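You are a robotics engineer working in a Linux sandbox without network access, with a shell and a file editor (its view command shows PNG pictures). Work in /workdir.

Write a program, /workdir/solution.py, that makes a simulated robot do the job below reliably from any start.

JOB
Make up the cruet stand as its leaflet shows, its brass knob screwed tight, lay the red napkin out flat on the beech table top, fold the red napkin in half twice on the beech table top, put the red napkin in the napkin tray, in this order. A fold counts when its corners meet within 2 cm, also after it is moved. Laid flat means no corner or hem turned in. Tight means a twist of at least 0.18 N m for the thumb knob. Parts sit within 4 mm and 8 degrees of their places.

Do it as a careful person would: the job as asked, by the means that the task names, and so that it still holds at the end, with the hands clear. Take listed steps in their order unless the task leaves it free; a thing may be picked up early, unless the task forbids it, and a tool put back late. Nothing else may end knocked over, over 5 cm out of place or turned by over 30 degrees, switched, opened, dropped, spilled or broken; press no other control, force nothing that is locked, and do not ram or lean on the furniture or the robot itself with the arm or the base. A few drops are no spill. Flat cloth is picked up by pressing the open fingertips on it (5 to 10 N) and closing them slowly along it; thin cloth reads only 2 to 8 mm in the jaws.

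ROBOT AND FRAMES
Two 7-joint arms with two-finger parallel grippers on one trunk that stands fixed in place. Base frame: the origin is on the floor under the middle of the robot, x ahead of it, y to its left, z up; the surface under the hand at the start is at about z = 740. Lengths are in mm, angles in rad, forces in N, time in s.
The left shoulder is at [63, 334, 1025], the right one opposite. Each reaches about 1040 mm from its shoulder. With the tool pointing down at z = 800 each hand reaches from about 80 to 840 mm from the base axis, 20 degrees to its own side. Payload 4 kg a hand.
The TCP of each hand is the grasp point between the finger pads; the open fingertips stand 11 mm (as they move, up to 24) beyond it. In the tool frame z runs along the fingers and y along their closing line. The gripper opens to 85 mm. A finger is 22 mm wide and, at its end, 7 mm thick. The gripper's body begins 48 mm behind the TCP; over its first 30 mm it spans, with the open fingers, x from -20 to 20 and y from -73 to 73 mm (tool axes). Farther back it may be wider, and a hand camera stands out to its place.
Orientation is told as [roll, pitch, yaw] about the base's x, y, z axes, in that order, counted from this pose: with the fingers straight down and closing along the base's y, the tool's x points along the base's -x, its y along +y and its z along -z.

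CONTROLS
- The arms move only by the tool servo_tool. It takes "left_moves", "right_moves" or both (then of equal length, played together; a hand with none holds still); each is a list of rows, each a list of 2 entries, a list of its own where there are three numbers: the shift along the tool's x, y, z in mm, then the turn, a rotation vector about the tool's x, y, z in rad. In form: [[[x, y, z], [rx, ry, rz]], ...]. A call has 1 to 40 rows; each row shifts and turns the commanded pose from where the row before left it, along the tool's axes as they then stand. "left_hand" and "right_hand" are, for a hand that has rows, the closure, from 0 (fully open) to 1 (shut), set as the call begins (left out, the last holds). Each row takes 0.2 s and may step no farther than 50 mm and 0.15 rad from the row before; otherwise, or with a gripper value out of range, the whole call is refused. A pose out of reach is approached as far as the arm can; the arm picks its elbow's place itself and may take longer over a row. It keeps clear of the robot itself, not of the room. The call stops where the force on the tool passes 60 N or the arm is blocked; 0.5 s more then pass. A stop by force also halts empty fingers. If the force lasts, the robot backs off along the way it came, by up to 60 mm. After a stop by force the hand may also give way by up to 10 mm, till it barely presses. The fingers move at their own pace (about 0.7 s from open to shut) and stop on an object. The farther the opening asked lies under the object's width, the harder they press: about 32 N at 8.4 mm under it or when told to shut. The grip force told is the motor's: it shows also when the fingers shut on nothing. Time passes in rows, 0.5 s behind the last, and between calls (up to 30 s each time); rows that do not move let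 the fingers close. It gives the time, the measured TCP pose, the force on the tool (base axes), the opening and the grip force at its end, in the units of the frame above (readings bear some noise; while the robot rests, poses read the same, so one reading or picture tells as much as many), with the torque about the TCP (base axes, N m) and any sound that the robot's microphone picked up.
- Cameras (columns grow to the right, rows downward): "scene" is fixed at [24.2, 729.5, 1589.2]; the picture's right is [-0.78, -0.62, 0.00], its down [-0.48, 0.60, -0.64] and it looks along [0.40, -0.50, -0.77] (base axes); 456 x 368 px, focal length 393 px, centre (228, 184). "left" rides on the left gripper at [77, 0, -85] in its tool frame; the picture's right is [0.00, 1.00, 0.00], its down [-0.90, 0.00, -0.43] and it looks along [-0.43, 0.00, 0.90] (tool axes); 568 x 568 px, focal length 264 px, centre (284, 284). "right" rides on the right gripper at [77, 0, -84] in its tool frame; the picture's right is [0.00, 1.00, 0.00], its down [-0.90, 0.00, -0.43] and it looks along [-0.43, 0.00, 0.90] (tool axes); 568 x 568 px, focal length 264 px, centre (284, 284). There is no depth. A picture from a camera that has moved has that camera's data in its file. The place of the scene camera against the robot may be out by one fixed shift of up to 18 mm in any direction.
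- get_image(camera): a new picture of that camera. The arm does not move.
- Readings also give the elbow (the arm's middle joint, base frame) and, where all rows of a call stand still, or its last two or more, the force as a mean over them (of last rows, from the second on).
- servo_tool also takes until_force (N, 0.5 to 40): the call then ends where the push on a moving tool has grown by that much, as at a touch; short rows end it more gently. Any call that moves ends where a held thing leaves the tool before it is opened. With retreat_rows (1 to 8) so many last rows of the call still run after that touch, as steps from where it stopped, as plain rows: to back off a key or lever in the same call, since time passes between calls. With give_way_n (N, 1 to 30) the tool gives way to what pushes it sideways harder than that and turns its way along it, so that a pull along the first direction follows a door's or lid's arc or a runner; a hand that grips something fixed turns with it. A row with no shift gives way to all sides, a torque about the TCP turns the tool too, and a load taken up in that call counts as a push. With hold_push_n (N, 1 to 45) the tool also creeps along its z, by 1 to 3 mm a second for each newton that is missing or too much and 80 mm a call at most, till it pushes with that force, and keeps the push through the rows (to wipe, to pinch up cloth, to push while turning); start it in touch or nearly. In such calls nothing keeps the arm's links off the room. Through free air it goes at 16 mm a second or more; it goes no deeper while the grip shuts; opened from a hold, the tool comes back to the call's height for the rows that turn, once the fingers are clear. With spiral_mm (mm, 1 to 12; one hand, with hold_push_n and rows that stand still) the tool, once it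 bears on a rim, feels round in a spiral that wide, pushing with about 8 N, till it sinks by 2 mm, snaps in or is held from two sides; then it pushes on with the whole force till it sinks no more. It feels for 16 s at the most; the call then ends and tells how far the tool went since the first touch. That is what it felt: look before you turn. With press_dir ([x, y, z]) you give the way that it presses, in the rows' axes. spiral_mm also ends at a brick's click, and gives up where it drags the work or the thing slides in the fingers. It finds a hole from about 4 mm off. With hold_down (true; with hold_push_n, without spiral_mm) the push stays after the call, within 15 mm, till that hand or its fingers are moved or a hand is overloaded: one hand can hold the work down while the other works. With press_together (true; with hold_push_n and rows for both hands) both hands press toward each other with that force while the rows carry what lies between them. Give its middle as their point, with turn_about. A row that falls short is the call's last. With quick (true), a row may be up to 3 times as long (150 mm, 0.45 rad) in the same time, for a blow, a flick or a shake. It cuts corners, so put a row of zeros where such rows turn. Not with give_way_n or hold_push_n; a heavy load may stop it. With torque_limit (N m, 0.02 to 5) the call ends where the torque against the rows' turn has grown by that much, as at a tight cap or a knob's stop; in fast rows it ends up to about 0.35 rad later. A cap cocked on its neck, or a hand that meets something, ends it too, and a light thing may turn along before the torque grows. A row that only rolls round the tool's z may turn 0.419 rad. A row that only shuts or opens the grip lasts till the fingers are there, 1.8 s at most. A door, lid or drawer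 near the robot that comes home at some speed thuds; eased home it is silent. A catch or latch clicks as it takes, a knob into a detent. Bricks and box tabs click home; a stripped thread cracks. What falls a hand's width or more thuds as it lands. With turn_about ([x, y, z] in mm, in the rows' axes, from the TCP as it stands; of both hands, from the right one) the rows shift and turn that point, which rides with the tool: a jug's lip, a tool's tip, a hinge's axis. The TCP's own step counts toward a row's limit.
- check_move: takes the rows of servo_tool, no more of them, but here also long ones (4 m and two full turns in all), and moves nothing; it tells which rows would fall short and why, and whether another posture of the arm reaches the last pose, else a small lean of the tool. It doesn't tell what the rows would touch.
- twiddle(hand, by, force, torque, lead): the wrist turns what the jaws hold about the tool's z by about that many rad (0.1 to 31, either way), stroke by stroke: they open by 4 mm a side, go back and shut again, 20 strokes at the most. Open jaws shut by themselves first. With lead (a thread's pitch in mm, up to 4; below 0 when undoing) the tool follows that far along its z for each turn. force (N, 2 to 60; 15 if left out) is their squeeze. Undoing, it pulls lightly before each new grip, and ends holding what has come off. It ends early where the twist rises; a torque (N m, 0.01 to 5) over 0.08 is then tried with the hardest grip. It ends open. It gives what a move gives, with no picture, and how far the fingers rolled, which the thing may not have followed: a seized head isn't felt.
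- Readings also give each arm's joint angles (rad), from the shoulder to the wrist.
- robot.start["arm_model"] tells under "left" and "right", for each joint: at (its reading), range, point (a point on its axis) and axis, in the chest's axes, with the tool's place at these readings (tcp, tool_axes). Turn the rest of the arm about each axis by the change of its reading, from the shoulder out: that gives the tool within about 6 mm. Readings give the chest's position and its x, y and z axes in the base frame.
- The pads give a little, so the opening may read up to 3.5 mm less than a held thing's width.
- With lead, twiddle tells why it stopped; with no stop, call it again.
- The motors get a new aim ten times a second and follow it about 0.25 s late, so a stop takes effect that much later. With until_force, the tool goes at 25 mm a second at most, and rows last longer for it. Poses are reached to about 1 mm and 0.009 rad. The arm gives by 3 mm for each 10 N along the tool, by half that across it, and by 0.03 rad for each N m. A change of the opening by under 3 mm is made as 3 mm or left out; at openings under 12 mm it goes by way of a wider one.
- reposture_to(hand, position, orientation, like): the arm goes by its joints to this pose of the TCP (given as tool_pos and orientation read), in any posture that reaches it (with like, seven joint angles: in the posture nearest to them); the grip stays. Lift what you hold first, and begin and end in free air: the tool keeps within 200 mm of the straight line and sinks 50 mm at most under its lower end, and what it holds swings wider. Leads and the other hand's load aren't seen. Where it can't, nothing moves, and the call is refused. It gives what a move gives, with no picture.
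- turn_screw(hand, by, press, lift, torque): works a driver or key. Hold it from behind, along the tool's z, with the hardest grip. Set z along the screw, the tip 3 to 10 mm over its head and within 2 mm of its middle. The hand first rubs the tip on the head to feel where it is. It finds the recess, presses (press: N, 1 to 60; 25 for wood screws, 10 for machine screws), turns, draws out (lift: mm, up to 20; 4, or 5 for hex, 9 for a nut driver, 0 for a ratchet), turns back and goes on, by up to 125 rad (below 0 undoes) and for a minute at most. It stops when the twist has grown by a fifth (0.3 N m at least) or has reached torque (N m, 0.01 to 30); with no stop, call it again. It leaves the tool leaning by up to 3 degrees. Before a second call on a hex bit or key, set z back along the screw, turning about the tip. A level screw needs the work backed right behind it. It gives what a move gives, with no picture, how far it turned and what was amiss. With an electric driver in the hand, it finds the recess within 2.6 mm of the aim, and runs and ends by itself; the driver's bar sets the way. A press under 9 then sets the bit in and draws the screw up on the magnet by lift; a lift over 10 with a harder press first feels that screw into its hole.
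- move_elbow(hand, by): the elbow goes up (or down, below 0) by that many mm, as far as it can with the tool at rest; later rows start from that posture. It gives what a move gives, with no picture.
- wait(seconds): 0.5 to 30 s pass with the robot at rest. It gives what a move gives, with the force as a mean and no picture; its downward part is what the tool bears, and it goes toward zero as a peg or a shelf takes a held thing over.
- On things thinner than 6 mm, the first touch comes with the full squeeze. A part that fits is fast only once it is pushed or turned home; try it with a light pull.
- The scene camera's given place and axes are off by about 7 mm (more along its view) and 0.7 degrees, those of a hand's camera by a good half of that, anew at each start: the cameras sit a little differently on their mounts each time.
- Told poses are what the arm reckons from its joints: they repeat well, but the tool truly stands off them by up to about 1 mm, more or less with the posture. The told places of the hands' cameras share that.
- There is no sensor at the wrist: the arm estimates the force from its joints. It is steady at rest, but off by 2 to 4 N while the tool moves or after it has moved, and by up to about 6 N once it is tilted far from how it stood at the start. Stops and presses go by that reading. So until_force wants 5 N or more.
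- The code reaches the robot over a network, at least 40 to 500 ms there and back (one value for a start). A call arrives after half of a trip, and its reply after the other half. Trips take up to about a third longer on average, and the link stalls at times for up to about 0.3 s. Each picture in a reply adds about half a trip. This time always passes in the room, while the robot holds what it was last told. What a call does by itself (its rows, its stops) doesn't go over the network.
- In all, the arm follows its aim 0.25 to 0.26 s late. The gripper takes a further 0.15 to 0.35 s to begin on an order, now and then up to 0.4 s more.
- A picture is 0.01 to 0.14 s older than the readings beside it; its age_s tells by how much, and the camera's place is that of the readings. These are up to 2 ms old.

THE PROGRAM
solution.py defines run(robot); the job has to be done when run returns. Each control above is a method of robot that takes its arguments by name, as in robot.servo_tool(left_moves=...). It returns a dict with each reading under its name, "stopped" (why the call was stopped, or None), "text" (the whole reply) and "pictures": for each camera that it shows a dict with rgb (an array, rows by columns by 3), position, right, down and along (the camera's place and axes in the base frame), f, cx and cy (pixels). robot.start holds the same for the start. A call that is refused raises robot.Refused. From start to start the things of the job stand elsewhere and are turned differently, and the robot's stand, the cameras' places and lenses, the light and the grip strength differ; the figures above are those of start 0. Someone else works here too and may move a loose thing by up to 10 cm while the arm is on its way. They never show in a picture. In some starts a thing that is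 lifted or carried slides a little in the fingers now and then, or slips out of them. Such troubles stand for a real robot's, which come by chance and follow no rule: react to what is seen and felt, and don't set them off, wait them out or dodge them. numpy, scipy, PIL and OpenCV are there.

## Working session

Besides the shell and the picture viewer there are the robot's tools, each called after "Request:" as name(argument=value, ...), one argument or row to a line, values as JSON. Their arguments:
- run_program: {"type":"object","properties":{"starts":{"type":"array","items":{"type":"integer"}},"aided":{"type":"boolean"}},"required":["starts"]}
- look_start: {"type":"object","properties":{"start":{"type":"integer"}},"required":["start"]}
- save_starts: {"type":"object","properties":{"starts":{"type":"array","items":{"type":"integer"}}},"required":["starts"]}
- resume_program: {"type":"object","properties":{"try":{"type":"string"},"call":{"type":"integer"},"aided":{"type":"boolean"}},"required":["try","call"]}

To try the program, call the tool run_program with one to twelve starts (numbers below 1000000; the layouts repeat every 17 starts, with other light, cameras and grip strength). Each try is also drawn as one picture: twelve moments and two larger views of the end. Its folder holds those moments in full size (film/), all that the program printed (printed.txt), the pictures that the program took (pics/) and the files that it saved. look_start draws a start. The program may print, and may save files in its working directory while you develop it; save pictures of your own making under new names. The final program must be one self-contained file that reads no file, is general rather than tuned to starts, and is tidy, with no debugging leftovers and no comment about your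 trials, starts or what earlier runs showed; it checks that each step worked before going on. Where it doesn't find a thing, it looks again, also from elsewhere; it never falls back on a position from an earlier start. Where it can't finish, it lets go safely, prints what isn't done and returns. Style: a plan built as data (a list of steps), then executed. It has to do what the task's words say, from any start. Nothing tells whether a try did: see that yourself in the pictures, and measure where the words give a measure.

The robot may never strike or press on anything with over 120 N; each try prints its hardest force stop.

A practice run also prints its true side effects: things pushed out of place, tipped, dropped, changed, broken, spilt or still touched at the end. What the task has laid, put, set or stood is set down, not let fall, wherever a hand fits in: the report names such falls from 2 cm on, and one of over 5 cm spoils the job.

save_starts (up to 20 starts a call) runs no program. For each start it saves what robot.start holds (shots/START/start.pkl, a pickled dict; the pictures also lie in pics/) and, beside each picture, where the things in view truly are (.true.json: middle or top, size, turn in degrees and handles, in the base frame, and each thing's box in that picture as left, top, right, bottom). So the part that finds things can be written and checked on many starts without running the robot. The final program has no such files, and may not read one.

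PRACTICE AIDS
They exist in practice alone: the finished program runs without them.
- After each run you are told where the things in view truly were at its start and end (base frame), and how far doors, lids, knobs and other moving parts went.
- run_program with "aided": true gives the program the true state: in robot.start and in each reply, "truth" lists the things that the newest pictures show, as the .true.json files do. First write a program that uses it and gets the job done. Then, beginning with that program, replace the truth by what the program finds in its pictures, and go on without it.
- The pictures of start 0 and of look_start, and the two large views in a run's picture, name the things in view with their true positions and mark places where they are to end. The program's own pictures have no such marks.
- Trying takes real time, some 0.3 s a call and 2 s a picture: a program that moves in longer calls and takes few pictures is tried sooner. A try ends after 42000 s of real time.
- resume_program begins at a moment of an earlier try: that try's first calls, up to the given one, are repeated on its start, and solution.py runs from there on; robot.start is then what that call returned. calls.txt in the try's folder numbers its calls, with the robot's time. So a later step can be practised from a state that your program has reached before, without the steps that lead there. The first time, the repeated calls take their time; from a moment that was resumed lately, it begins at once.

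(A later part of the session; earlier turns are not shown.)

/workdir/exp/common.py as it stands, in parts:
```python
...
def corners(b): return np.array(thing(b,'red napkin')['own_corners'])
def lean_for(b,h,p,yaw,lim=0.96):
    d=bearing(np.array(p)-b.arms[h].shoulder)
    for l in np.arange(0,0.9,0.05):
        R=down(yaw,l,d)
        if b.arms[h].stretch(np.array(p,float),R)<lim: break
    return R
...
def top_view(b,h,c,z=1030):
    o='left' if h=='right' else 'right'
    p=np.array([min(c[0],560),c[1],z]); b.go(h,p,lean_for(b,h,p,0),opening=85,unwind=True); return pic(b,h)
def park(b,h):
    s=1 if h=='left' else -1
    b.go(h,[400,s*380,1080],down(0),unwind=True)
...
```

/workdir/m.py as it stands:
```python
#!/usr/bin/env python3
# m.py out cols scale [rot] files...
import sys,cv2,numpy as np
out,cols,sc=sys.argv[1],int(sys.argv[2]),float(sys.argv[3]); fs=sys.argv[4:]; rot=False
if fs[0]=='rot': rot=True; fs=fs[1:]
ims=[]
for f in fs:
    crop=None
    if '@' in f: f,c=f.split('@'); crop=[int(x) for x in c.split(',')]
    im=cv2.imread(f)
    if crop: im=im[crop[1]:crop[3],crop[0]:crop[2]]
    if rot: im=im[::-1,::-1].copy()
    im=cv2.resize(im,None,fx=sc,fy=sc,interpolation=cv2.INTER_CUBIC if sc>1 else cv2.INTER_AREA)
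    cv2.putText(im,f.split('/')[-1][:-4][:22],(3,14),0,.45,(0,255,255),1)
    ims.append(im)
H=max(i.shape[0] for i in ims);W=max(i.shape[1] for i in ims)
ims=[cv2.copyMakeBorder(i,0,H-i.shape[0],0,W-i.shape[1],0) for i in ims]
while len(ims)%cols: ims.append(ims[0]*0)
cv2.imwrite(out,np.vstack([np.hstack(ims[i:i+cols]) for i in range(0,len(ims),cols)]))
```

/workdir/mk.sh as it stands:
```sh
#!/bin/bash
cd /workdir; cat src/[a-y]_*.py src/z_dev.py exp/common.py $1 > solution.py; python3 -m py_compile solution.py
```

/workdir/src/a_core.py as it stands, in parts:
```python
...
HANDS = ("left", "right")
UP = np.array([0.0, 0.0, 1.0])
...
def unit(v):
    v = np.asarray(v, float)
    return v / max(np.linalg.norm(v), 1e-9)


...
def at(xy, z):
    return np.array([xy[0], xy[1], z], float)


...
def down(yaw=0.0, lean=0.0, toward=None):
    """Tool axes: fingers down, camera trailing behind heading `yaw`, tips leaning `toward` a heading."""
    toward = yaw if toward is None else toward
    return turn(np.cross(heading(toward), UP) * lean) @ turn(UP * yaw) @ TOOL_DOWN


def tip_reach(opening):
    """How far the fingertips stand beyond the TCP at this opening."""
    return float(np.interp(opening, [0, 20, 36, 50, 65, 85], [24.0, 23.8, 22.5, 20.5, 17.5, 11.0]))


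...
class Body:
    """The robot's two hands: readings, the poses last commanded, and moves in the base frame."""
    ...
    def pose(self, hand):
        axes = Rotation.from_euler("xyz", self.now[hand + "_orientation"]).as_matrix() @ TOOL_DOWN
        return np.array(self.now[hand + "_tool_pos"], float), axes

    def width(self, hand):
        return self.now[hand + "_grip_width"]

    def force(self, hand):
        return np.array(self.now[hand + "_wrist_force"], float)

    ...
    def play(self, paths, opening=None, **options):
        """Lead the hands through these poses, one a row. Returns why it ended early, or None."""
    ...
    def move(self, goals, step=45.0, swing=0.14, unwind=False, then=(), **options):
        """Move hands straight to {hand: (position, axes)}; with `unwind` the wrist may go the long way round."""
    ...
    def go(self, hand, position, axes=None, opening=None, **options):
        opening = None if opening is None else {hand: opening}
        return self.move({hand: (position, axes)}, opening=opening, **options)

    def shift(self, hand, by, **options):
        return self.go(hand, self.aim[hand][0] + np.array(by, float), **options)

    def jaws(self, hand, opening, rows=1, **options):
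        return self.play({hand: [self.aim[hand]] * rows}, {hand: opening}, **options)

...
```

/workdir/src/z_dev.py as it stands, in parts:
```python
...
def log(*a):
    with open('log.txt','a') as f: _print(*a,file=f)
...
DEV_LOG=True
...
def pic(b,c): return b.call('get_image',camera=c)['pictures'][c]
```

```bash
cd /workdir; for r in runs/012*; do echo $r; tail -1 $r/calls.txt; grep -E "pic|sep|reach|left the|F\[.*, [4-9]\]" $r/log.txt | cut -c1-300; done; python3 m.py v/a.png 3 0.9 $(ls runs/012*/pics/*.png | tail -6)
```

```text
runs/012_start0
111 261.1 s get_image
#1   pic right [[645.0, 264.0, 741.0], [368.0, 227.0, 742.0], [372.0, -65.0, 741.0], [647.0, -43.0, 741.0]] 0.84
#7 219.7 servo L3 [638.0, 239.1, 765.5] [0.0, 0.0, -3.13] q[1.3, -0.1, 0.9, -0.1] F[0, 0, 6] w1.7 g31.9  [8s] 
#10 224.8 servo R3 [639.7, -22.8, 765.0] [-0.0, 0.0, -3.13] q[0.9, -0.2, 1.1, -0.4] F[0, -1, 7] w0.0 g24.6  [10s] 
#14   pic scene [[349.0, 241.0, 1068.0], [308.0, 283.0, 825.0], [430.0, 158.0, 741.0], [358.0, 255.0, 810.0]] 0.16
sep 352.40000000000003
#16   pic scene [[350.0, 288.0, 1068.0], [345.0, 329.0, 825.0], [422.0, 160.0, 741.0], [361.0, 276.0, 810.0]] 0.15
#18   pic scene [[260.0, 283.0, 1043.0], [233.0, 325.0, 797.0], [408.0, 182.0, 741.0], [269.0, 286.0, 785.0]] 0.17
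#20   pic scene [[388.0, 284.0, 967.0], [321.0, 327.0, 741.0], [405.0, 189.0, 741.0], [334.0, 269.0, 741.0]] 0.18
#22   pic scene [[517.0, 282.0, 798.0], [307.0, 354.0, 741.0], [400.0, 182.0, 741.0], [337.0, 285.0, 741.0]] 0.29
#29   pic right [[618.0, 291.0, 741.0], [372.0, 343.0, 755.0], [388.0, 152.0, 741.0], [376.0, 305.0, 741.0]] 0.33
```

View /workdir/v/a.png

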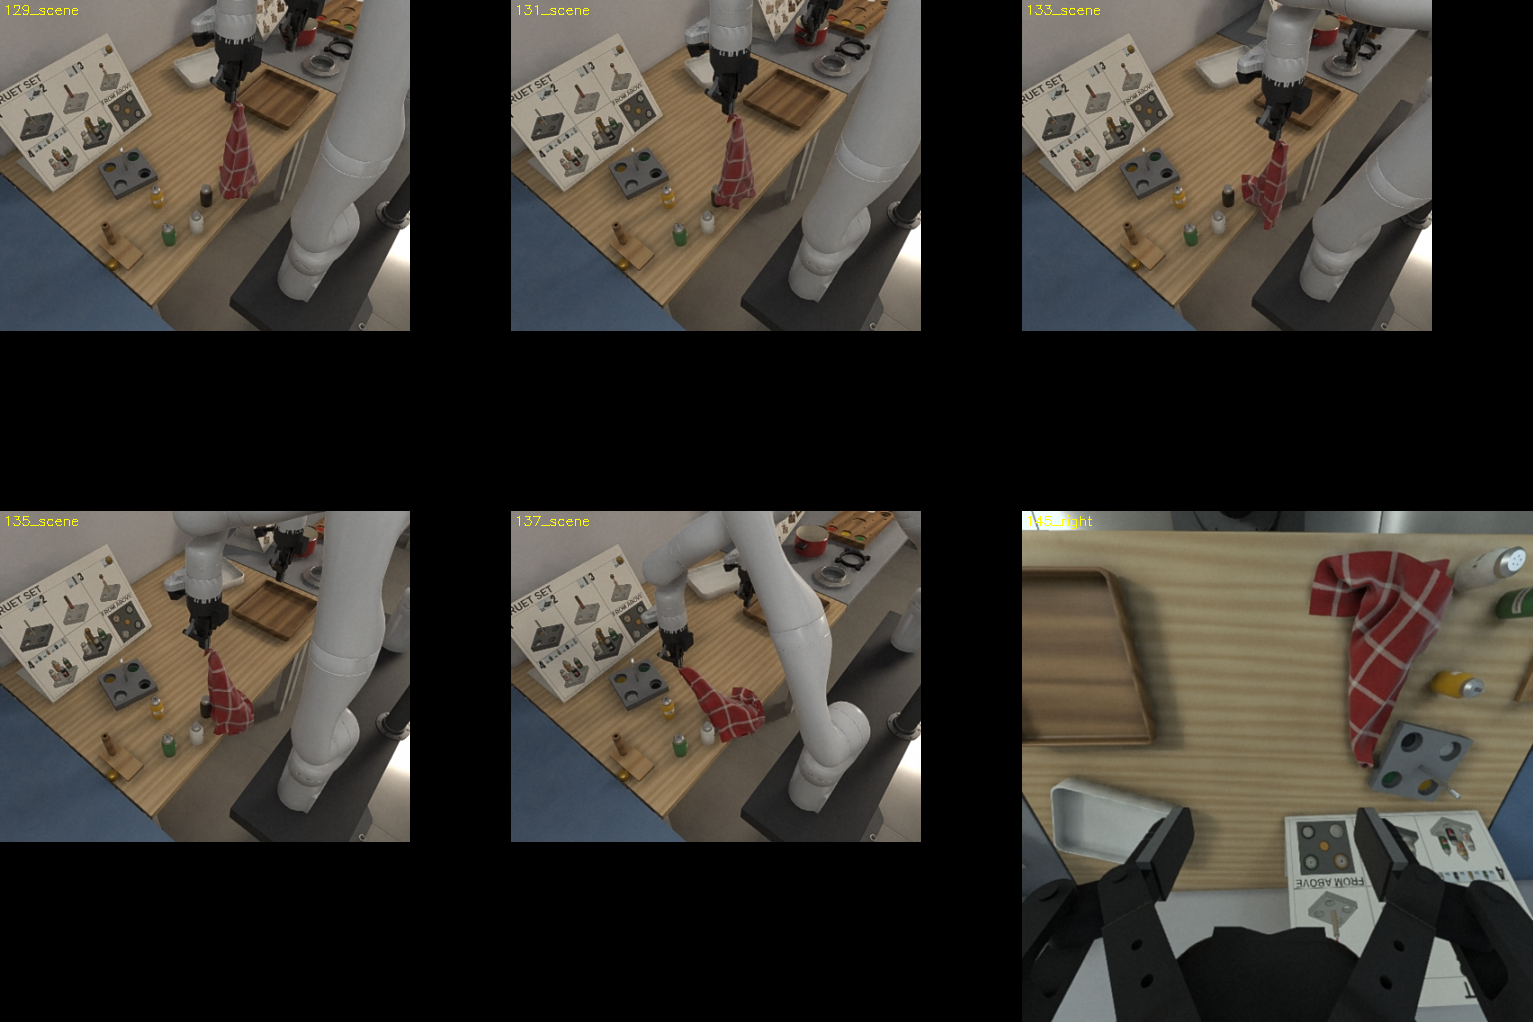

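```bash
cd /workdir; cat > exp/e9.py <<'E'
def run(robot):
    global DEV_LOG
    b=Body(robot); pic(b,'right'); C=corners(b); h='right'; DEV_LOG=False
    def P(u,v): return (C[2]*(1-v)+C[1]*v)*(1-u)+(C[3]*(1-v)+C[0]*v)*u
    tests=[(1,.2,-10,0,32,6,0),(1,.5,-10,0,32,9,0),(1,.8,-10,0,32,6,1),(0,.2,10,0,45,6,0),(0,.5,10,0,45,9,0),(0,.8,10,0,45,6,1),
           (.85,.35,0,0,24,6,0),(.85,.65,0,0,24,9,1),(.2,.35,0,0,60,6,0),(.2,.65,0,0,32,4,0),(.3,.5,0,0,32,14,0)]
    for u,v,dx,yaw,op,F,slow in tests:
        p=P(u,v)+[dx,0,0]
        b.go(h,at(p,800),down(yaw),opening=op); b.go(h,at(p,772)); b.go(h,at(p,750),until_force=6); z0=b.pose(h)[0][2]
        b.play({h:[b.aim[h]]*3},hold_push_n=F); z1=b.pose(h)[0][2]; f1=b.force(h)[2]
        t=b.now['time_s']; ws=[]
        for w in (list(np.arange(op-8,8,-8))+[0] if slow else [0]):
            b.jaws(h,w,rows=2,hold_push_n=F); ws.append(b.width(h))
        t=b.now['time_s']-t; w=b.width(h); g=b.now[h+'_grip_force']; z2=b.pose(h)[0][2]; aim=b.aim[h][0]
        b.shift(h,[0,0,14]); pic(b,h)
        log((u,v,op,F,slow),'z',z0,z1,z2,'f',f1,'t',round(t,1),ws,g,'lifted',b.width(h),b.now[h+'_grip_force'])
        b.go(h,at(p,z2+1)); b.jaws(h,op); b.shift(h,[0,0,30])
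    top_view(b,'right',[500,90],1060)
E
./mk.sh exp/e9.py
```

```text
(no output)
```

Request:
resume_program(
  try="011_start0",
  call=82,
  aided=true,
)

```text
start 0: the program ran to its end; ended at 378 s after 120 calls; force stops 0; side effects: none; picture: runs/013_start0/film.png
truly, at the start (base frame, mm): cruet stand middle [625.0, 358.0, 803.0], turned -108.0 degrees; handle post middle [487.0, 543.0, 796.0], turned -90.0 degrees; salt shaker middle [344.0, 370.0, 778.0], turned -42.0 degrees; pepper shaker middle [376.0, 288.0, 778.0], turned 62.0 degrees; sesame oil cruet middle [481.0, 378.0, 784.0], turned -110.0 degrees; rice vinegar cruet middle [376.0, 443.0, 784.0], turned -11.0 degrees; thumb knob middle [441.0, 585.0, 751.0], turned -153.0 degrees; red napkin middle [765.0, -213.0, 770.0], its own corners [[749.0, -84.0, 759.0], [663.0, -251.0, 756.0], [801.0, -341.0, 757.0], [862.0, -172.0, 757.0]], 32% lying open; beech table top top [648.0, 100.0, 740.0], turned -90.0 degrees; napkin tray top [458.0, -220.0, 745.0], turned -90.0 degrees; napkin tray middle [458.0, -220.0, 754.0], turned -90.0 degrees; peg board middle [457.0, 543.0, 755.0], turned -90.0 degrees; leaflet middle [848.0, 332.0, 873.0], turned -89.0 degrees
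truly, at the end (base frame, mm): cruet stand middle [625.0, 358.0, 803.0], turned -108.0 degrees; handle post middle [487.0, 543.0, 796.0], turned -90.0 degrees; salt shaker middle [344.0, 370.0, 778.0], turned -42.0 degrees; pepper shaker middle [376.0, 288.0, 778.0], turned 62.0 degrees; sesame oil cruet middle [481.0, 378.0, 784.0], turned -110.0 degrees; rice vinegar cruet middle [376.0, 443.0, 784.0], turned -11.0 degrees; thumb knob middle [441.0, 585.0, 751.0], turned -153.0 degrees; red napkin middle [496.0, 86.0, 743.0], its own corners [[628.0, 265.0, 741.0], [339.0, 204.0, 742.0], [349.0, -62.0, 741.0], [664.0, -41.0, 741.0]], 88% lying open; beech table top top [648.0, 100.0, 740.0], turned -90.0 degrees; napkin tray top [458.0, -220.0, 745.0], turned -90.0 degrees; peg board middle [457.0, 543.0, 755.0], turned -90.0 degrees; napkin tray middle [458.0, -220.0, 754.0], turned -90.0 degrees
```

```bash
cd /workdir; cat runs/013*/log.txt; python3 m.py v/a.png 6 1 $(ls runs/013*/pics/*.png | tail -12 | head -11 | sed 's/$/@160,200,410,420/') $(ls runs/013*/pics/*.png | tail -1)@130,90,380,310
```

```text
#1   pic right [[645.0, 264.0, 741.0], [368.0, 227.0, 742.0], [372.0, -65.0, 741.0], [647.0, -43.0, 741.0]] 0.84
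(1, 0.2, 32, 6, 0) z 764.6 764.6 765.4 f 6.8 t 2.8 [1.3] 31.8 lifted 1.3 32.1
(1, 0.5, 32, 9, 0) z 764.8 764.5 765.3 f 8.5 t 5.9 [2.0] 8.4 lifted 2.0 8.3
(1, 0.8, 32, 6, 1) z 793.3 784.3 772.7 f 0.4 t 4.6 [24.1, 15.8, 0.0] 25.4 lifted 0.0 24.9
(0, 0.2, 45, 6, 0) z 763.1 762.8 765.3 f 7.9 t 5.9 [2.3] 4.1 lifted 2.3 3.8
(0, 0.5, 45, 9, 0) z 763.2 762.9 765.1 f 10.4 t 5.9 [2.6] 6.0 lifted 2.3 5.1
(0, 0.8, 45, 6, 1) z 763.3 763.1 765.5 f 6.3 t 8.2 [37.0, 27.1, 21.1, 11.6, 2.0] 31.6 lifted 2.0 32.4
(0.85, 0.35, 24, 6, 0) z 765.1 765.0 765.0 f 6.2 t 5.9 [0.0] 0.9 lifted 0.0 0.3
(0.85, 0.65, 24, 9, 1) z 765.1 765.0 764.6 f 7.7 t 3.4 [14.9, 0.0] 26.1 lifted 0.0 25.7
(0.2, 0.35, 60, 6, 0) z 759.7 759.5 765.2 f 7.3 t 6.0 [3.6] 4.3 lifted 2.0 31.4
(0.2, 0.65, 32, 4, 0) z 764.6 764.5 765.1 f 3.5 t 6.0 [3.6] 11.5 lifted 1.7 6.6
(0.3, 0.5, 32, 14, 0) z 764.6 764.2 765.1 f 14.2 t 1.8 [1.7] 31.5 lifted 1.7 31.7
```

View /workdir/v/a.png

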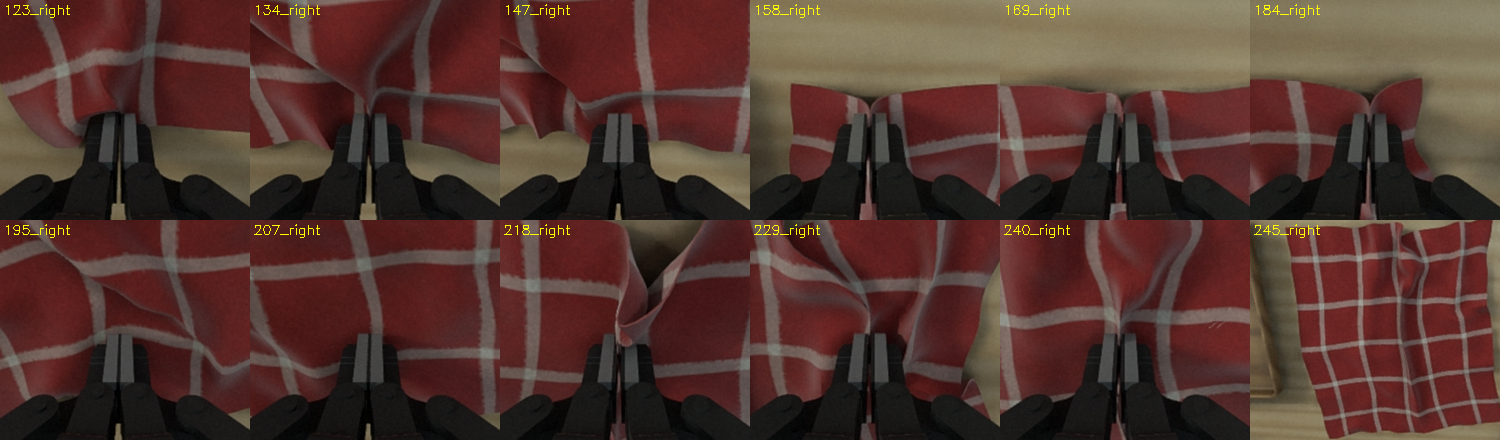

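```bash
cd /workdir
cat >> exp/common.py <<'E'
def touch(b,h,p,R,op):
    z=at(p,741.5)-R[:,2]*tip_reach(op)+UP*11*abs(R[2,0])
    b.go(h,z+UP*8,R); 
    for i in range(3):
        if b.go(h,z-UP*10,R,until_force=6) and b.pose(h)[0][2]<z[2]+3: break
def pinch3(b,pts,R,op=46,F=6):
    for h,p in pts.items(): b.go(h,at(p,850),R[h],opening=op,unwind=True)
    for h,p in pts.items():
        touch(b,h,p,R[h],op); b.jaws(h,0,rows=3,hold_push_n=F)
def closeup(b,h,p,z=900,yaw=0):
    b.go(h,at(p,z),lean_for(b,h,at(p,z),yaw),opening=85,unwind=True); pic(b,h)
E
cat > exp/e10.py <<'E'
def run(robot):
    b=Body(robot); pic(b,'right'); C=corners(b)
    b.go('right',[450,-150,1000])
    e=unit(at(C[1]-C[2],0)); n=np.array([1.,0,0])
    ov={'left':6,'right':11}
    pts={'left':C[1]-e*26+n*(ov['left']-11),'right':C[2]+e*26+n*(ov['right']-11)}
    R={h:down(np.pi) for h in HANDS}
    pinch3(b,pts,R)
    end={'left':C[0]-e*40-n*(-11+ov['left'])*0,'right':C[3]+e*40}
    st={h:b.aim[h][0].copy() for h in HANDS}
    def P(h,t):
        s=(1-np.cos(np.pi*t))/2
        return at(st[h]+(at(end[h],0)-at(st[h],0))*s, 768+110*np.sin(np.pi*t)+4*t)
    b.play({h:[(P(h,t),R[h]) for t in np.linspace(0,.5,13)[1:]] for h in HANDS}); pic(b,'left'); pic(b,'right')
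    b.play({h:[(P(h,t),R[h]) for t in np.linspace(.5,1,13)[1:]] for h in HANDS}); pic(b,'left'); pic(b,'right')
    b.play({h:[b.aim[h]] for h in HANDS},{h:40 for h in HANDS})
    b.move({h:(b.aim[h][0]+[0,0,80],None) for h in HANDS})
    park(b,'left'); closeup(b,'right',[590,100],940)
E
./mk.sh exp/e10.py
```

```text
(no output)
```

Request:
resume_program(
  try="011_start0",
  call=82,
  aided=true,
)

```text
start 0: the program ran to its end; ended at 255 s after 21 calls; force stops 0; side effects: none; picture: runs/014_start0/film.png
truly, at the start (base frame, mm): cruet stand middle [625.0, 358.0, 803.0], turned -108.0 degrees; handle post middle [487.0, 543.0, 796.0], turned -90.0 degrees; salt shaker middle [344.0, 370.0, 778.0], turned -42.0 degrees; pepper shaker middle [376.0, 288.0, 778.0], turned 62.0 degrees; sesame oil cruet middle [481.0, 378.0, 784.0], turned -110.0 degrees; rice vinegar cruet middle [376.0, 443.0, 784.0], turned -11.0 degrees; thumb knob middle [441.0, 585.0, 751.0], turned -153.0 degrees; red napkin middle [765.0, -213.0, 770.0], its own corners [[749.0, -84.0, 759.0], [663.0, -251.0, 756.0], [801.0, -341.0, 757.0], [862.0, -172.0, 757.0]], 32% lying open; beech table top top [648.0, 100.0, 740.0], turned -90.0 degrees; napkin tray top [458.0, -220.0, 745.0], turned -90.0 degrees; napkin tray middle [458.0, -220.0, 754.0], turned -90.0 degrees; peg board middle [457.0, 543.0, 755.0], turned -90.0 degrees; leaflet middle [848.0, 332.0, 873.0], turned -89.0 degrees
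truly, at the end (base frame, mm): cruet stand middle [625.0, 358.0, 803.0], turned -108.0 degrees; handle post middle [487.0, 543.0, 796.0], turned -90.0 degrees; salt shaker middle [344.0, 370.0, 778.0], turned -42.0 degrees; pepper shaker middle [376.0, 288.0, 778.0], turned 62.0 degrees; sesame oil cruet middle [481.0, 378.0, 784.0], turned -110.0 degrees; rice vinegar cruet middle [376.0, 443.0, 784.0], turned -11.0 degrees; thumb knob middle [441.0, 585.0, 751.0], turned -153.0 degrees; red napkin middle [597.0, 99.0, 745.0], its own corners [[642.0, 265.0, 741.0], [665.0, 235.0, 758.0], [652.0, -33.0, 741.0], [649.0, -46.0, 741.0]], 48% lying open; beech table top top [648.0, 100.0, 740.0], turned -90.0 degrees; napkin tray top [458.0, -220.0, 745.0], turned -90.0 degrees; leaflet middle [848.0, 332.0, 873.0], turned -89.0 degrees; peg board middle [457.0, 543.0, 755.0], turned -90.0 degrees; napkin tray middle [458.0, -220.0, 754.0], turned -90.0 degrees; linen basket middle [764.0, -214.0, 758.0], turned -111.0 degrees
```

```bash
cd /workdir; r=$(ls -d runs/*|tail -1); grep -E "pic|sep|reach|left the|F\[.*, [4-9]\]" $r/log.txt | cut -c1-200;  python3 m.py v/a.png 3 0.9 $(ls $r/pics/*.png | tail -5 | sed 's/$/@0,0,568,420/')
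```

```text
#1   pic right [[645.0, 264.0, 741.0], [368.0, 227.0, 742.0], [372.0, -65.0, 741.0], [647.0, -43.0, 741.0]] 0.84
#7 222.6 servo L3 [364.5, 201.9, 765.2] [-0.0, 0.0, -3.14] q[2.2, -0.3, 0.3, -0.1] F[-1, 1, 5] w1.7 g15.2  [18s] 
#10 231.6 servo R3 [372.6, -38.1, 765.4] [0.0, 0.01, -3.14] q[1.9, -0.1, 0.5, -0.6] F[1, -1, 7] w2.3 g8.0  [24s] 
#12   pic left [[640.0, 263.0, 741.0], [506.0, 213.0, 859.0], [492.0, -37.0, 848.0], [649.0, -44.0, 741.0]] 0.51
#13   pic right [[640.0, 263.0, 741.0], [506.0, 213.0, 859.0], [492.0, -37.0, 848.0], [649.0, -44.0, 741.0]] 0.51
#15   pic left [[641.0, 265.0, 741.0], [646.0, 225.0, 748.0], [630.0, -19.0, 743.0], [650.0, -45.0, 741.0]] 0.45
#16   pic right [[641.0, 265.0, 741.0], [645.0, 225.0, 748.0], [630.0, -19.0, 743.0], [650.0, -45.0, 741.0]] 0.45
#21   pic right [[642.0, 265.0, 741.0], [665.0, 235.0, 758.0], [652.0, -33.0, 741.0], [649.0, -46.0, 741.0]] 0.48
```

View /workdir/v/a.png

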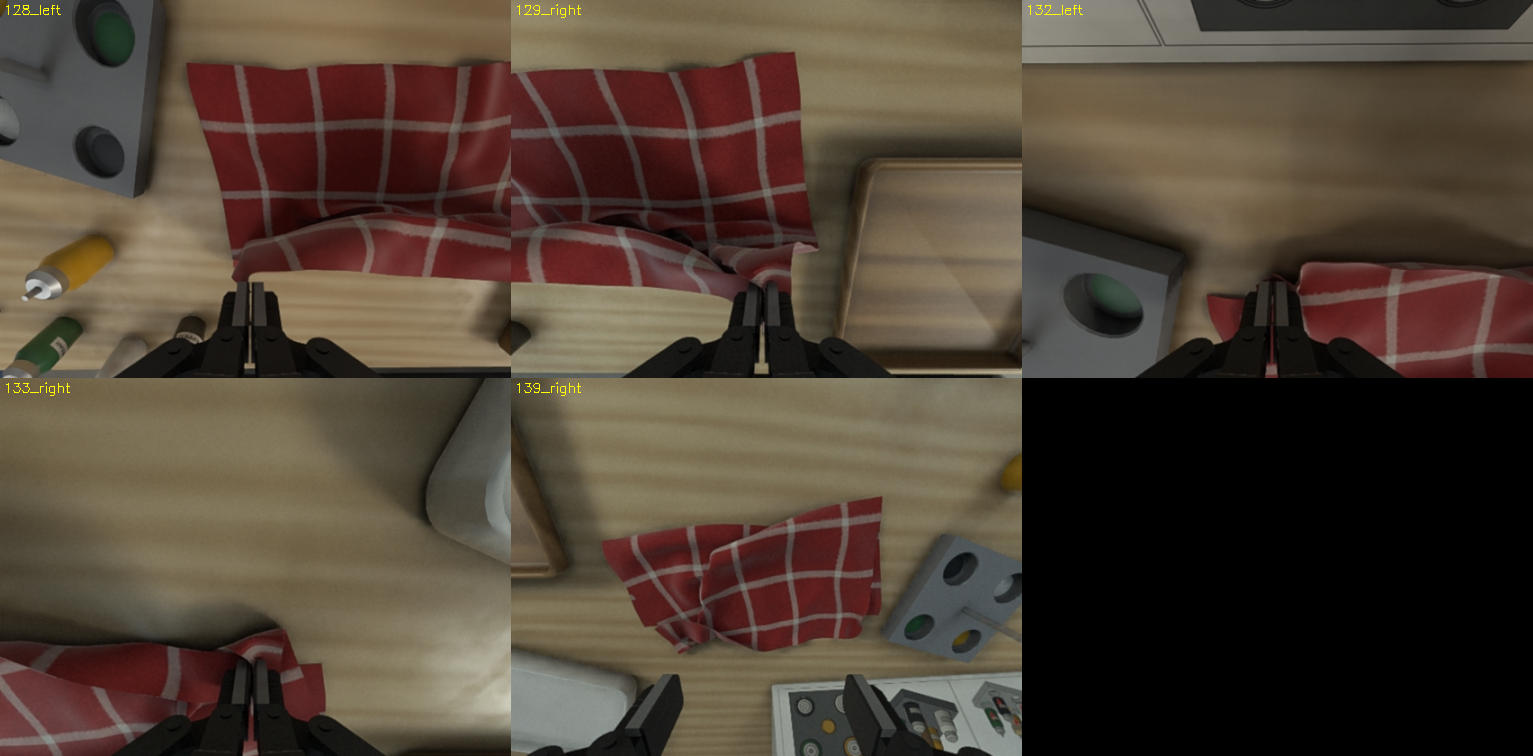

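```bash
cd /workdir && ls && cat src/a_core.py && cat src/z_dev.py && cat mk.sh
```

```text
__pycache__
exp
lib0.py
m.py
mk.sh
mont.py
pics
pv.py
runs
shots
solution.py
src
start0
truth.py
v
"""Cruet stand and napkin: assemble the stand, then spread, fold and stow the napkin."""
import itertools

import cv2
import numpy as np
from scipy import ndimage, optimize
from scipy.spatial.transform import Rotation

HANDS = ("left", "right")
UP = np.array([0.0, 0.0, 1.0])
TOOL_DOWN = np.diag([-1.0, 1.0, -1.0])
STILL = [[0.0, 0.0, 0.0], [0.0, 0.0, 0.0]]
FULL_OPENING = 85.0


class Failed(Exception):
    """A step did not work out; the plan may try it again."""


# ---------------------------------------------------------------- geometry

def unit(v):
    v = np.asarray(v, float)
    return v / max(np.linalg.norm(v), 1e-9)


def turn(rotvec):
    return Rotation.from_rotvec(rotvec).as_matrix()


def rotvec_of(matrix):
    return Rotation.from_matrix(matrix).as_rotvec()


def wrap(angle):
    return (angle + np.pi) % (2 * np.pi) - np.pi


def heading(angle):
    return np.array([np.cos(angle), np.sin(angle), 0.0])


def bearing(v):
    return float(np.arctan2(v[1], v[0]))


def at(xy, z):
    return np.array([xy[0], xy[1], z], float)


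def apart(a, b):
    return float(np.hypot(a[0] - b[0], a[1] - b[1]))


def down(yaw=0.0, lean=0.0, toward=None):
    """Tool axes: fingers down, camera trailing behind heading `yaw`, tips leaning `toward` a heading."""
    toward = yaw if toward is None else toward
    return turn(np.cross(heading(toward), UP) * lean) @ turn(UP * yaw) @ TOOL_DOWN


def tip_reach(opening):
    """How far the fingertips stand beyond the TCP at this opening."""
    return float(np.interp(opening, [0, 20, 36, 50, 65, 85], [24.0, 23.8, 22.5, 20.5, 17.5, 11.0]))


# ---------------------------------------------------------------- arm model

class Arm:
    """Kinematics of one arm, to foresee what it reaches and how its wrist winds up."""

    def __init__(self, model, chest):
        self.zero = np.array(model["at"])
        self.limit = np.array(model["range"])
        self.points = np.array(model["point"]) + chest
        self.axes = np.array([unit(a) for a in model["axis"]])
        self.tcp = np.array(model["tcp"]) + chest
        self.tool = Rotation.from_matrix(np.array(model["tool_axes"]).T).as_matrix()
        self.shoulder = self.points[1]

    def forward(self, q):
        spins = turn(self.axes * (q - self.zero)[:, None])
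        rot, shift, points, axes = np.eye(3), np.zeros(3), [], []
        for spin, point, axis in zip(spins, self.points, self.axes):
            points.append(rot @ point + shift)
            axes.append(rot @ axis)
            shift = shift + rot @ (point - spin @ point)
            rot = rot @ spin
        return rot @ self.tcp + shift, rot @ self.tool, np.array(points), np.array(axes)

    def follow(self, q, poses):
        """Joint angles after tracking these poses with an endless last joint, and the worst miss in mm."""
        q, worst = np.array(q, float), 0.0
        low, high = self.limit[:6, 0] + 0.05, self.limit[:6, 1] - 0.05
        low[3] = 0.25
        for position, axes in poses:
            for _ in range(8):
                p, r, points, joints = self.forward(q)
                error = np.r_[(position - p) / 300, rotvec_of(axes @ r.T)]
                if np.linalg.norm(error) < 0.004:
                    break
                jac = np.vstack([np.cross(joints, p - points).T / 300, joints.T])
                ease = np.r_[np.clip(np.minimum(q[:6] - low, high - q[:6]) / 0.3, 0.15, 1), 1]
                step = ease * (jac.T @ np.linalg.solve(jac * ease @ jac.T + 2e-3 * np.eye(6), error))
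                q += step / max(1.0, np.abs(step).max() / 0.4)
                q[:6] = np.clip(q[:6], low, high)
            worst = max(worst, 300 * np.linalg.norm(error))
        return q, worst

    def stretch(self, position, axes):
        """Share of the arm's length that it takes to put the wrist behind this pose."""
        hand = np.linalg.norm(self.tcp - self.points[5])
        length = np.linalg.norm(self.points[3] - self.points[1]) + np.linalg.norm(self.points[5] - self.points[3])
        return np.linalg.norm(position - hand * axes[:, 2] - self.shoulder) / length


# ---------------------------------------------------------------- motion

def glide(start, end, count, spin=0):
    """Poses on the straight way from one pose to another, with `spin` more full turns of the wrist."""
    swing = rotvec_of(start[1].T @ end[1])
    return [(start[0] + (end[0] - start[0]) * t, start[1] @ turn(swing * t) @ turn(UP * 2 * np.pi * spin * t))
            for t in np.arange(1, count + 1) / count]


def rows_needed(start, end, step, spin=0, swing=0.14):
    twist = rotvec_of(start[1].T @ end[1])
    angle = np.hypot(np.linalg.norm(twist[:2]), twist[2] + 2 * np.pi * spin)
    if spin:
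        angle += np.linalg.norm(twist[:2])
    return int(max(1, np.ceil(np.linalg.norm(end[0] - start[0]) / step), np.ceil(angle / swing)))


class Body:
    """The robot's two hands: readings, the poses last commanded, and moves in the base frame."""

    def __init__(self, robot):
        self.robot = robot
        self.now = dict(robot.start)
        chest = np.array(self.now["chest position"], float)
        self.arms = {h: Arm(robot.start["arm_model"][h], chest) for h in HANDS}
        self.aim = {h: self.pose(h) for h in HANDS}

    def pose(self, hand):
        axes = Rotation.from_euler("xyz", self.now[hand + "_orientation"]).as_matrix() @ TOOL_DOWN
        return np.array(self.now[hand + "_tool_pos"], float), axes

    def width(self, hand):
        return self.now[hand + "_grip_width"]

    def force(self, hand):
        return np.array(self.now[hand + "_wrist_force"], float)

    def joints(self, hand):
        return np.array(self.now[hand + "_joint angles"], float)

    def call(self, control, **arguments):
        reply = getattr(self.robot, control)(**arguments)
        self.now.update(reply)
        return reply

    def play(self, paths, opening=None, **options):
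        """Lead the hands through these poses, one a row. Returns why it ended early, or None."""
        for hand, width in (opening or {}).items():
            options[hand + "_hand"] = float(np.clip(1 - width / FULL_OPENING, 0, 1))
        total = len(next(iter(paths.values())))
        for first in range(0, total, 40):
            moves = {}
            for hand, path in paths.items():
                moves[hand + "_moves"] = rows = []
                for position, axes in path[first:first + 40]:
                    p, r = self.aim[hand]
                    rows.append([(r.T @ (position - p)).tolist(), rotvec_of(r.T @ axes).tolist()])
                    self.aim[hand] = (position, axes)
            reply = self.call("servo_tool", **moves, **options)
            short = next((key for key in reply if "out of reach" in key), None)
            trouble = reply["stopped"] or short
            for hand in paths:
                (p, r), (aim_p, aim_r) = self.pose(hand), self.aim[hand]
                if trouble or np.linalg.norm(p - aim_p) > 2.5 or np.linalg.norm(rotvec_of(r.T @ aim_r)) > 0.025:
                    self.aim[hand] = (p, r)
            if trouble:
                return trouble
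        return None

    def foresee(self, hand, poses):
        """Joint angles and worst miss if the hand went through these poses by the short way."""
        way, last = [], self.aim[hand]
        for pose in poses:
            way += glide(last, pose, rows_needed(last, pose, 80, swing=0.35))
            last = pose
        return self.arms[hand].follow(self.joints(hand), way)

    def move(self, goals, step=45.0, swing=0.14, unwind=False, then=(), **options):
        """Move hands straight to {hand: (position, axes)}; with `unwind` the wrist may go the long way round."""
        goals = {h: (np.array(p, float), self.aim[h][1] if r is None else r) for h, (p, r) in goals.items()}
        spins = dict.fromkeys(goals, 0)
        if unwind:
            for hand, goal in goals.items():
                wrist = [self.foresee(hand, [goal, *then][:n + 1])[0][6] for n in range(len(then) + 1)]
                middle = (max(wrist) + min(wrist)) / 2
                if np.abs(wrist).max() > 2.9 and abs(middle) > np.pi:
                    arm = self.arms[hand]
                    spins[hand] = -int(np.sign(middle) * np.sign(arm.axes[6] @ arm.tool[:, 2]))
        count = max(rows_needed(self.aim[h], g, step, spins[h], swing) for h, g in goals.items())
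        return self.play({h: glide(self.aim[h], g, count, spins[h]) for h, g in goals.items()}, **options)

    def go(self, hand, position, axes=None, opening=None, **options):
        opening = None if opening is None else {hand: opening}
        return self.move({hand: (position, axes)}, opening=opening, **options)

    def shift(self, hand, by, **options):
        return self.go(hand, self.aim[hand][0] + np.array(by, float), **options)

    def jaws(self, hand, opening, rows=1, **options):
        return self.play({hand: [self.aim[hand]] * rows}, {hand: opening}, **options)

    def settle(self, hand, position, axes, within=0.6):
        """Trim the commanded pose till the measured one is where it should be."""
        for _ in range(4):
            p, r = self.pose(hand)
            if np.linalg.norm(position - p) < within and np.linalg.norm(rotvec_of(r.T @ axes)) < 0.008:
                break
            aim_p, aim_r = self.aim[hand]
            self.go(hand, aim_p + 0.8 * (position - p), turn(0.8 * rotvec_of(axes @ r.T)) @ aim_r)

# ---- development aids
import time as _time, json as _json, pickle as _pickle, os as _os
_call=Body.call
_n=[0]
def log(*a):
    with open('log.txt','a') as f: _print(*a,file=f)
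import builtins as _b
_print=_b.print
def _logged(self,control,**a):
    t=_time.time(); r=_call(self,control,**a); _n[0]+=1
    hs=[h for h in HANDS if h+'_moves' in a or a.get('hand')==h]
    if control=='get_image':
        n=[t for t in (r.get('truth') or []) if t['name']=='red napkin']
        if DEV_LOG: log(f'#{_n[0]}   pic',a['camera'],*([n[0].get('own_corners'),n[0].get('lies_open')] if n else []))
        return r
    extra={k:str(v)[:150] for k,v in r.items() if not k.startswith(('left_','right_','chest','left joints','right joints','stopped')) and k not in('text','truth','pictures','time_s')}
    if DEV_LOG and 'time_s' in r: log(f"#{_n[0]} {r['time_s']} {control[:5]}",*[f"{h[0].upper()}{len(a.get(h+'_moves',[]))} {np.round(r[h+'_tool_pos'],1).tolist()} {np.round(r[h+'_orientation'],2).tolist()} q{np.round(r[h+'_joint angles'][3:],1).tolist()} F{np.round(r[h+'_wrist_force']).astype(int).tolist()} w{r[h+'_grip_width']} g{r[h+'_grip_force']}" for h in hs],(r['stopped'] or '')[:75],f'[{_time.time()-t:.0f}s]',extra or '')
    return r
DEV_LOG=True
Body.call=_logged
_init=Body.__init__
def _init2(self,robot):
    if 'arm_model' not in robot.start:
        robot.start['arm_model']=_pickle.load(open('/workdir/shots/0/start.pkl','rb'))['arm_model']
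    if 'left_tool_pos' not in robot.start: robot.start.update(robot.wait(seconds=0.5))
    _init(self,robot)
Body.__init__=_init2
def thing(b,name):
    for t in b.now.get('truth') or []:
        if t['name']==name and 'centre' in t: return t
def pic(b,c): return b.call('get_image',camera=c)['pictures'][c]
#!/bin/bash
cd /workdir; cat src/[a-y]_*.py src/z_dev.py exp/common.py $1 > solution.py; python3 -m py_compile solution.py
```

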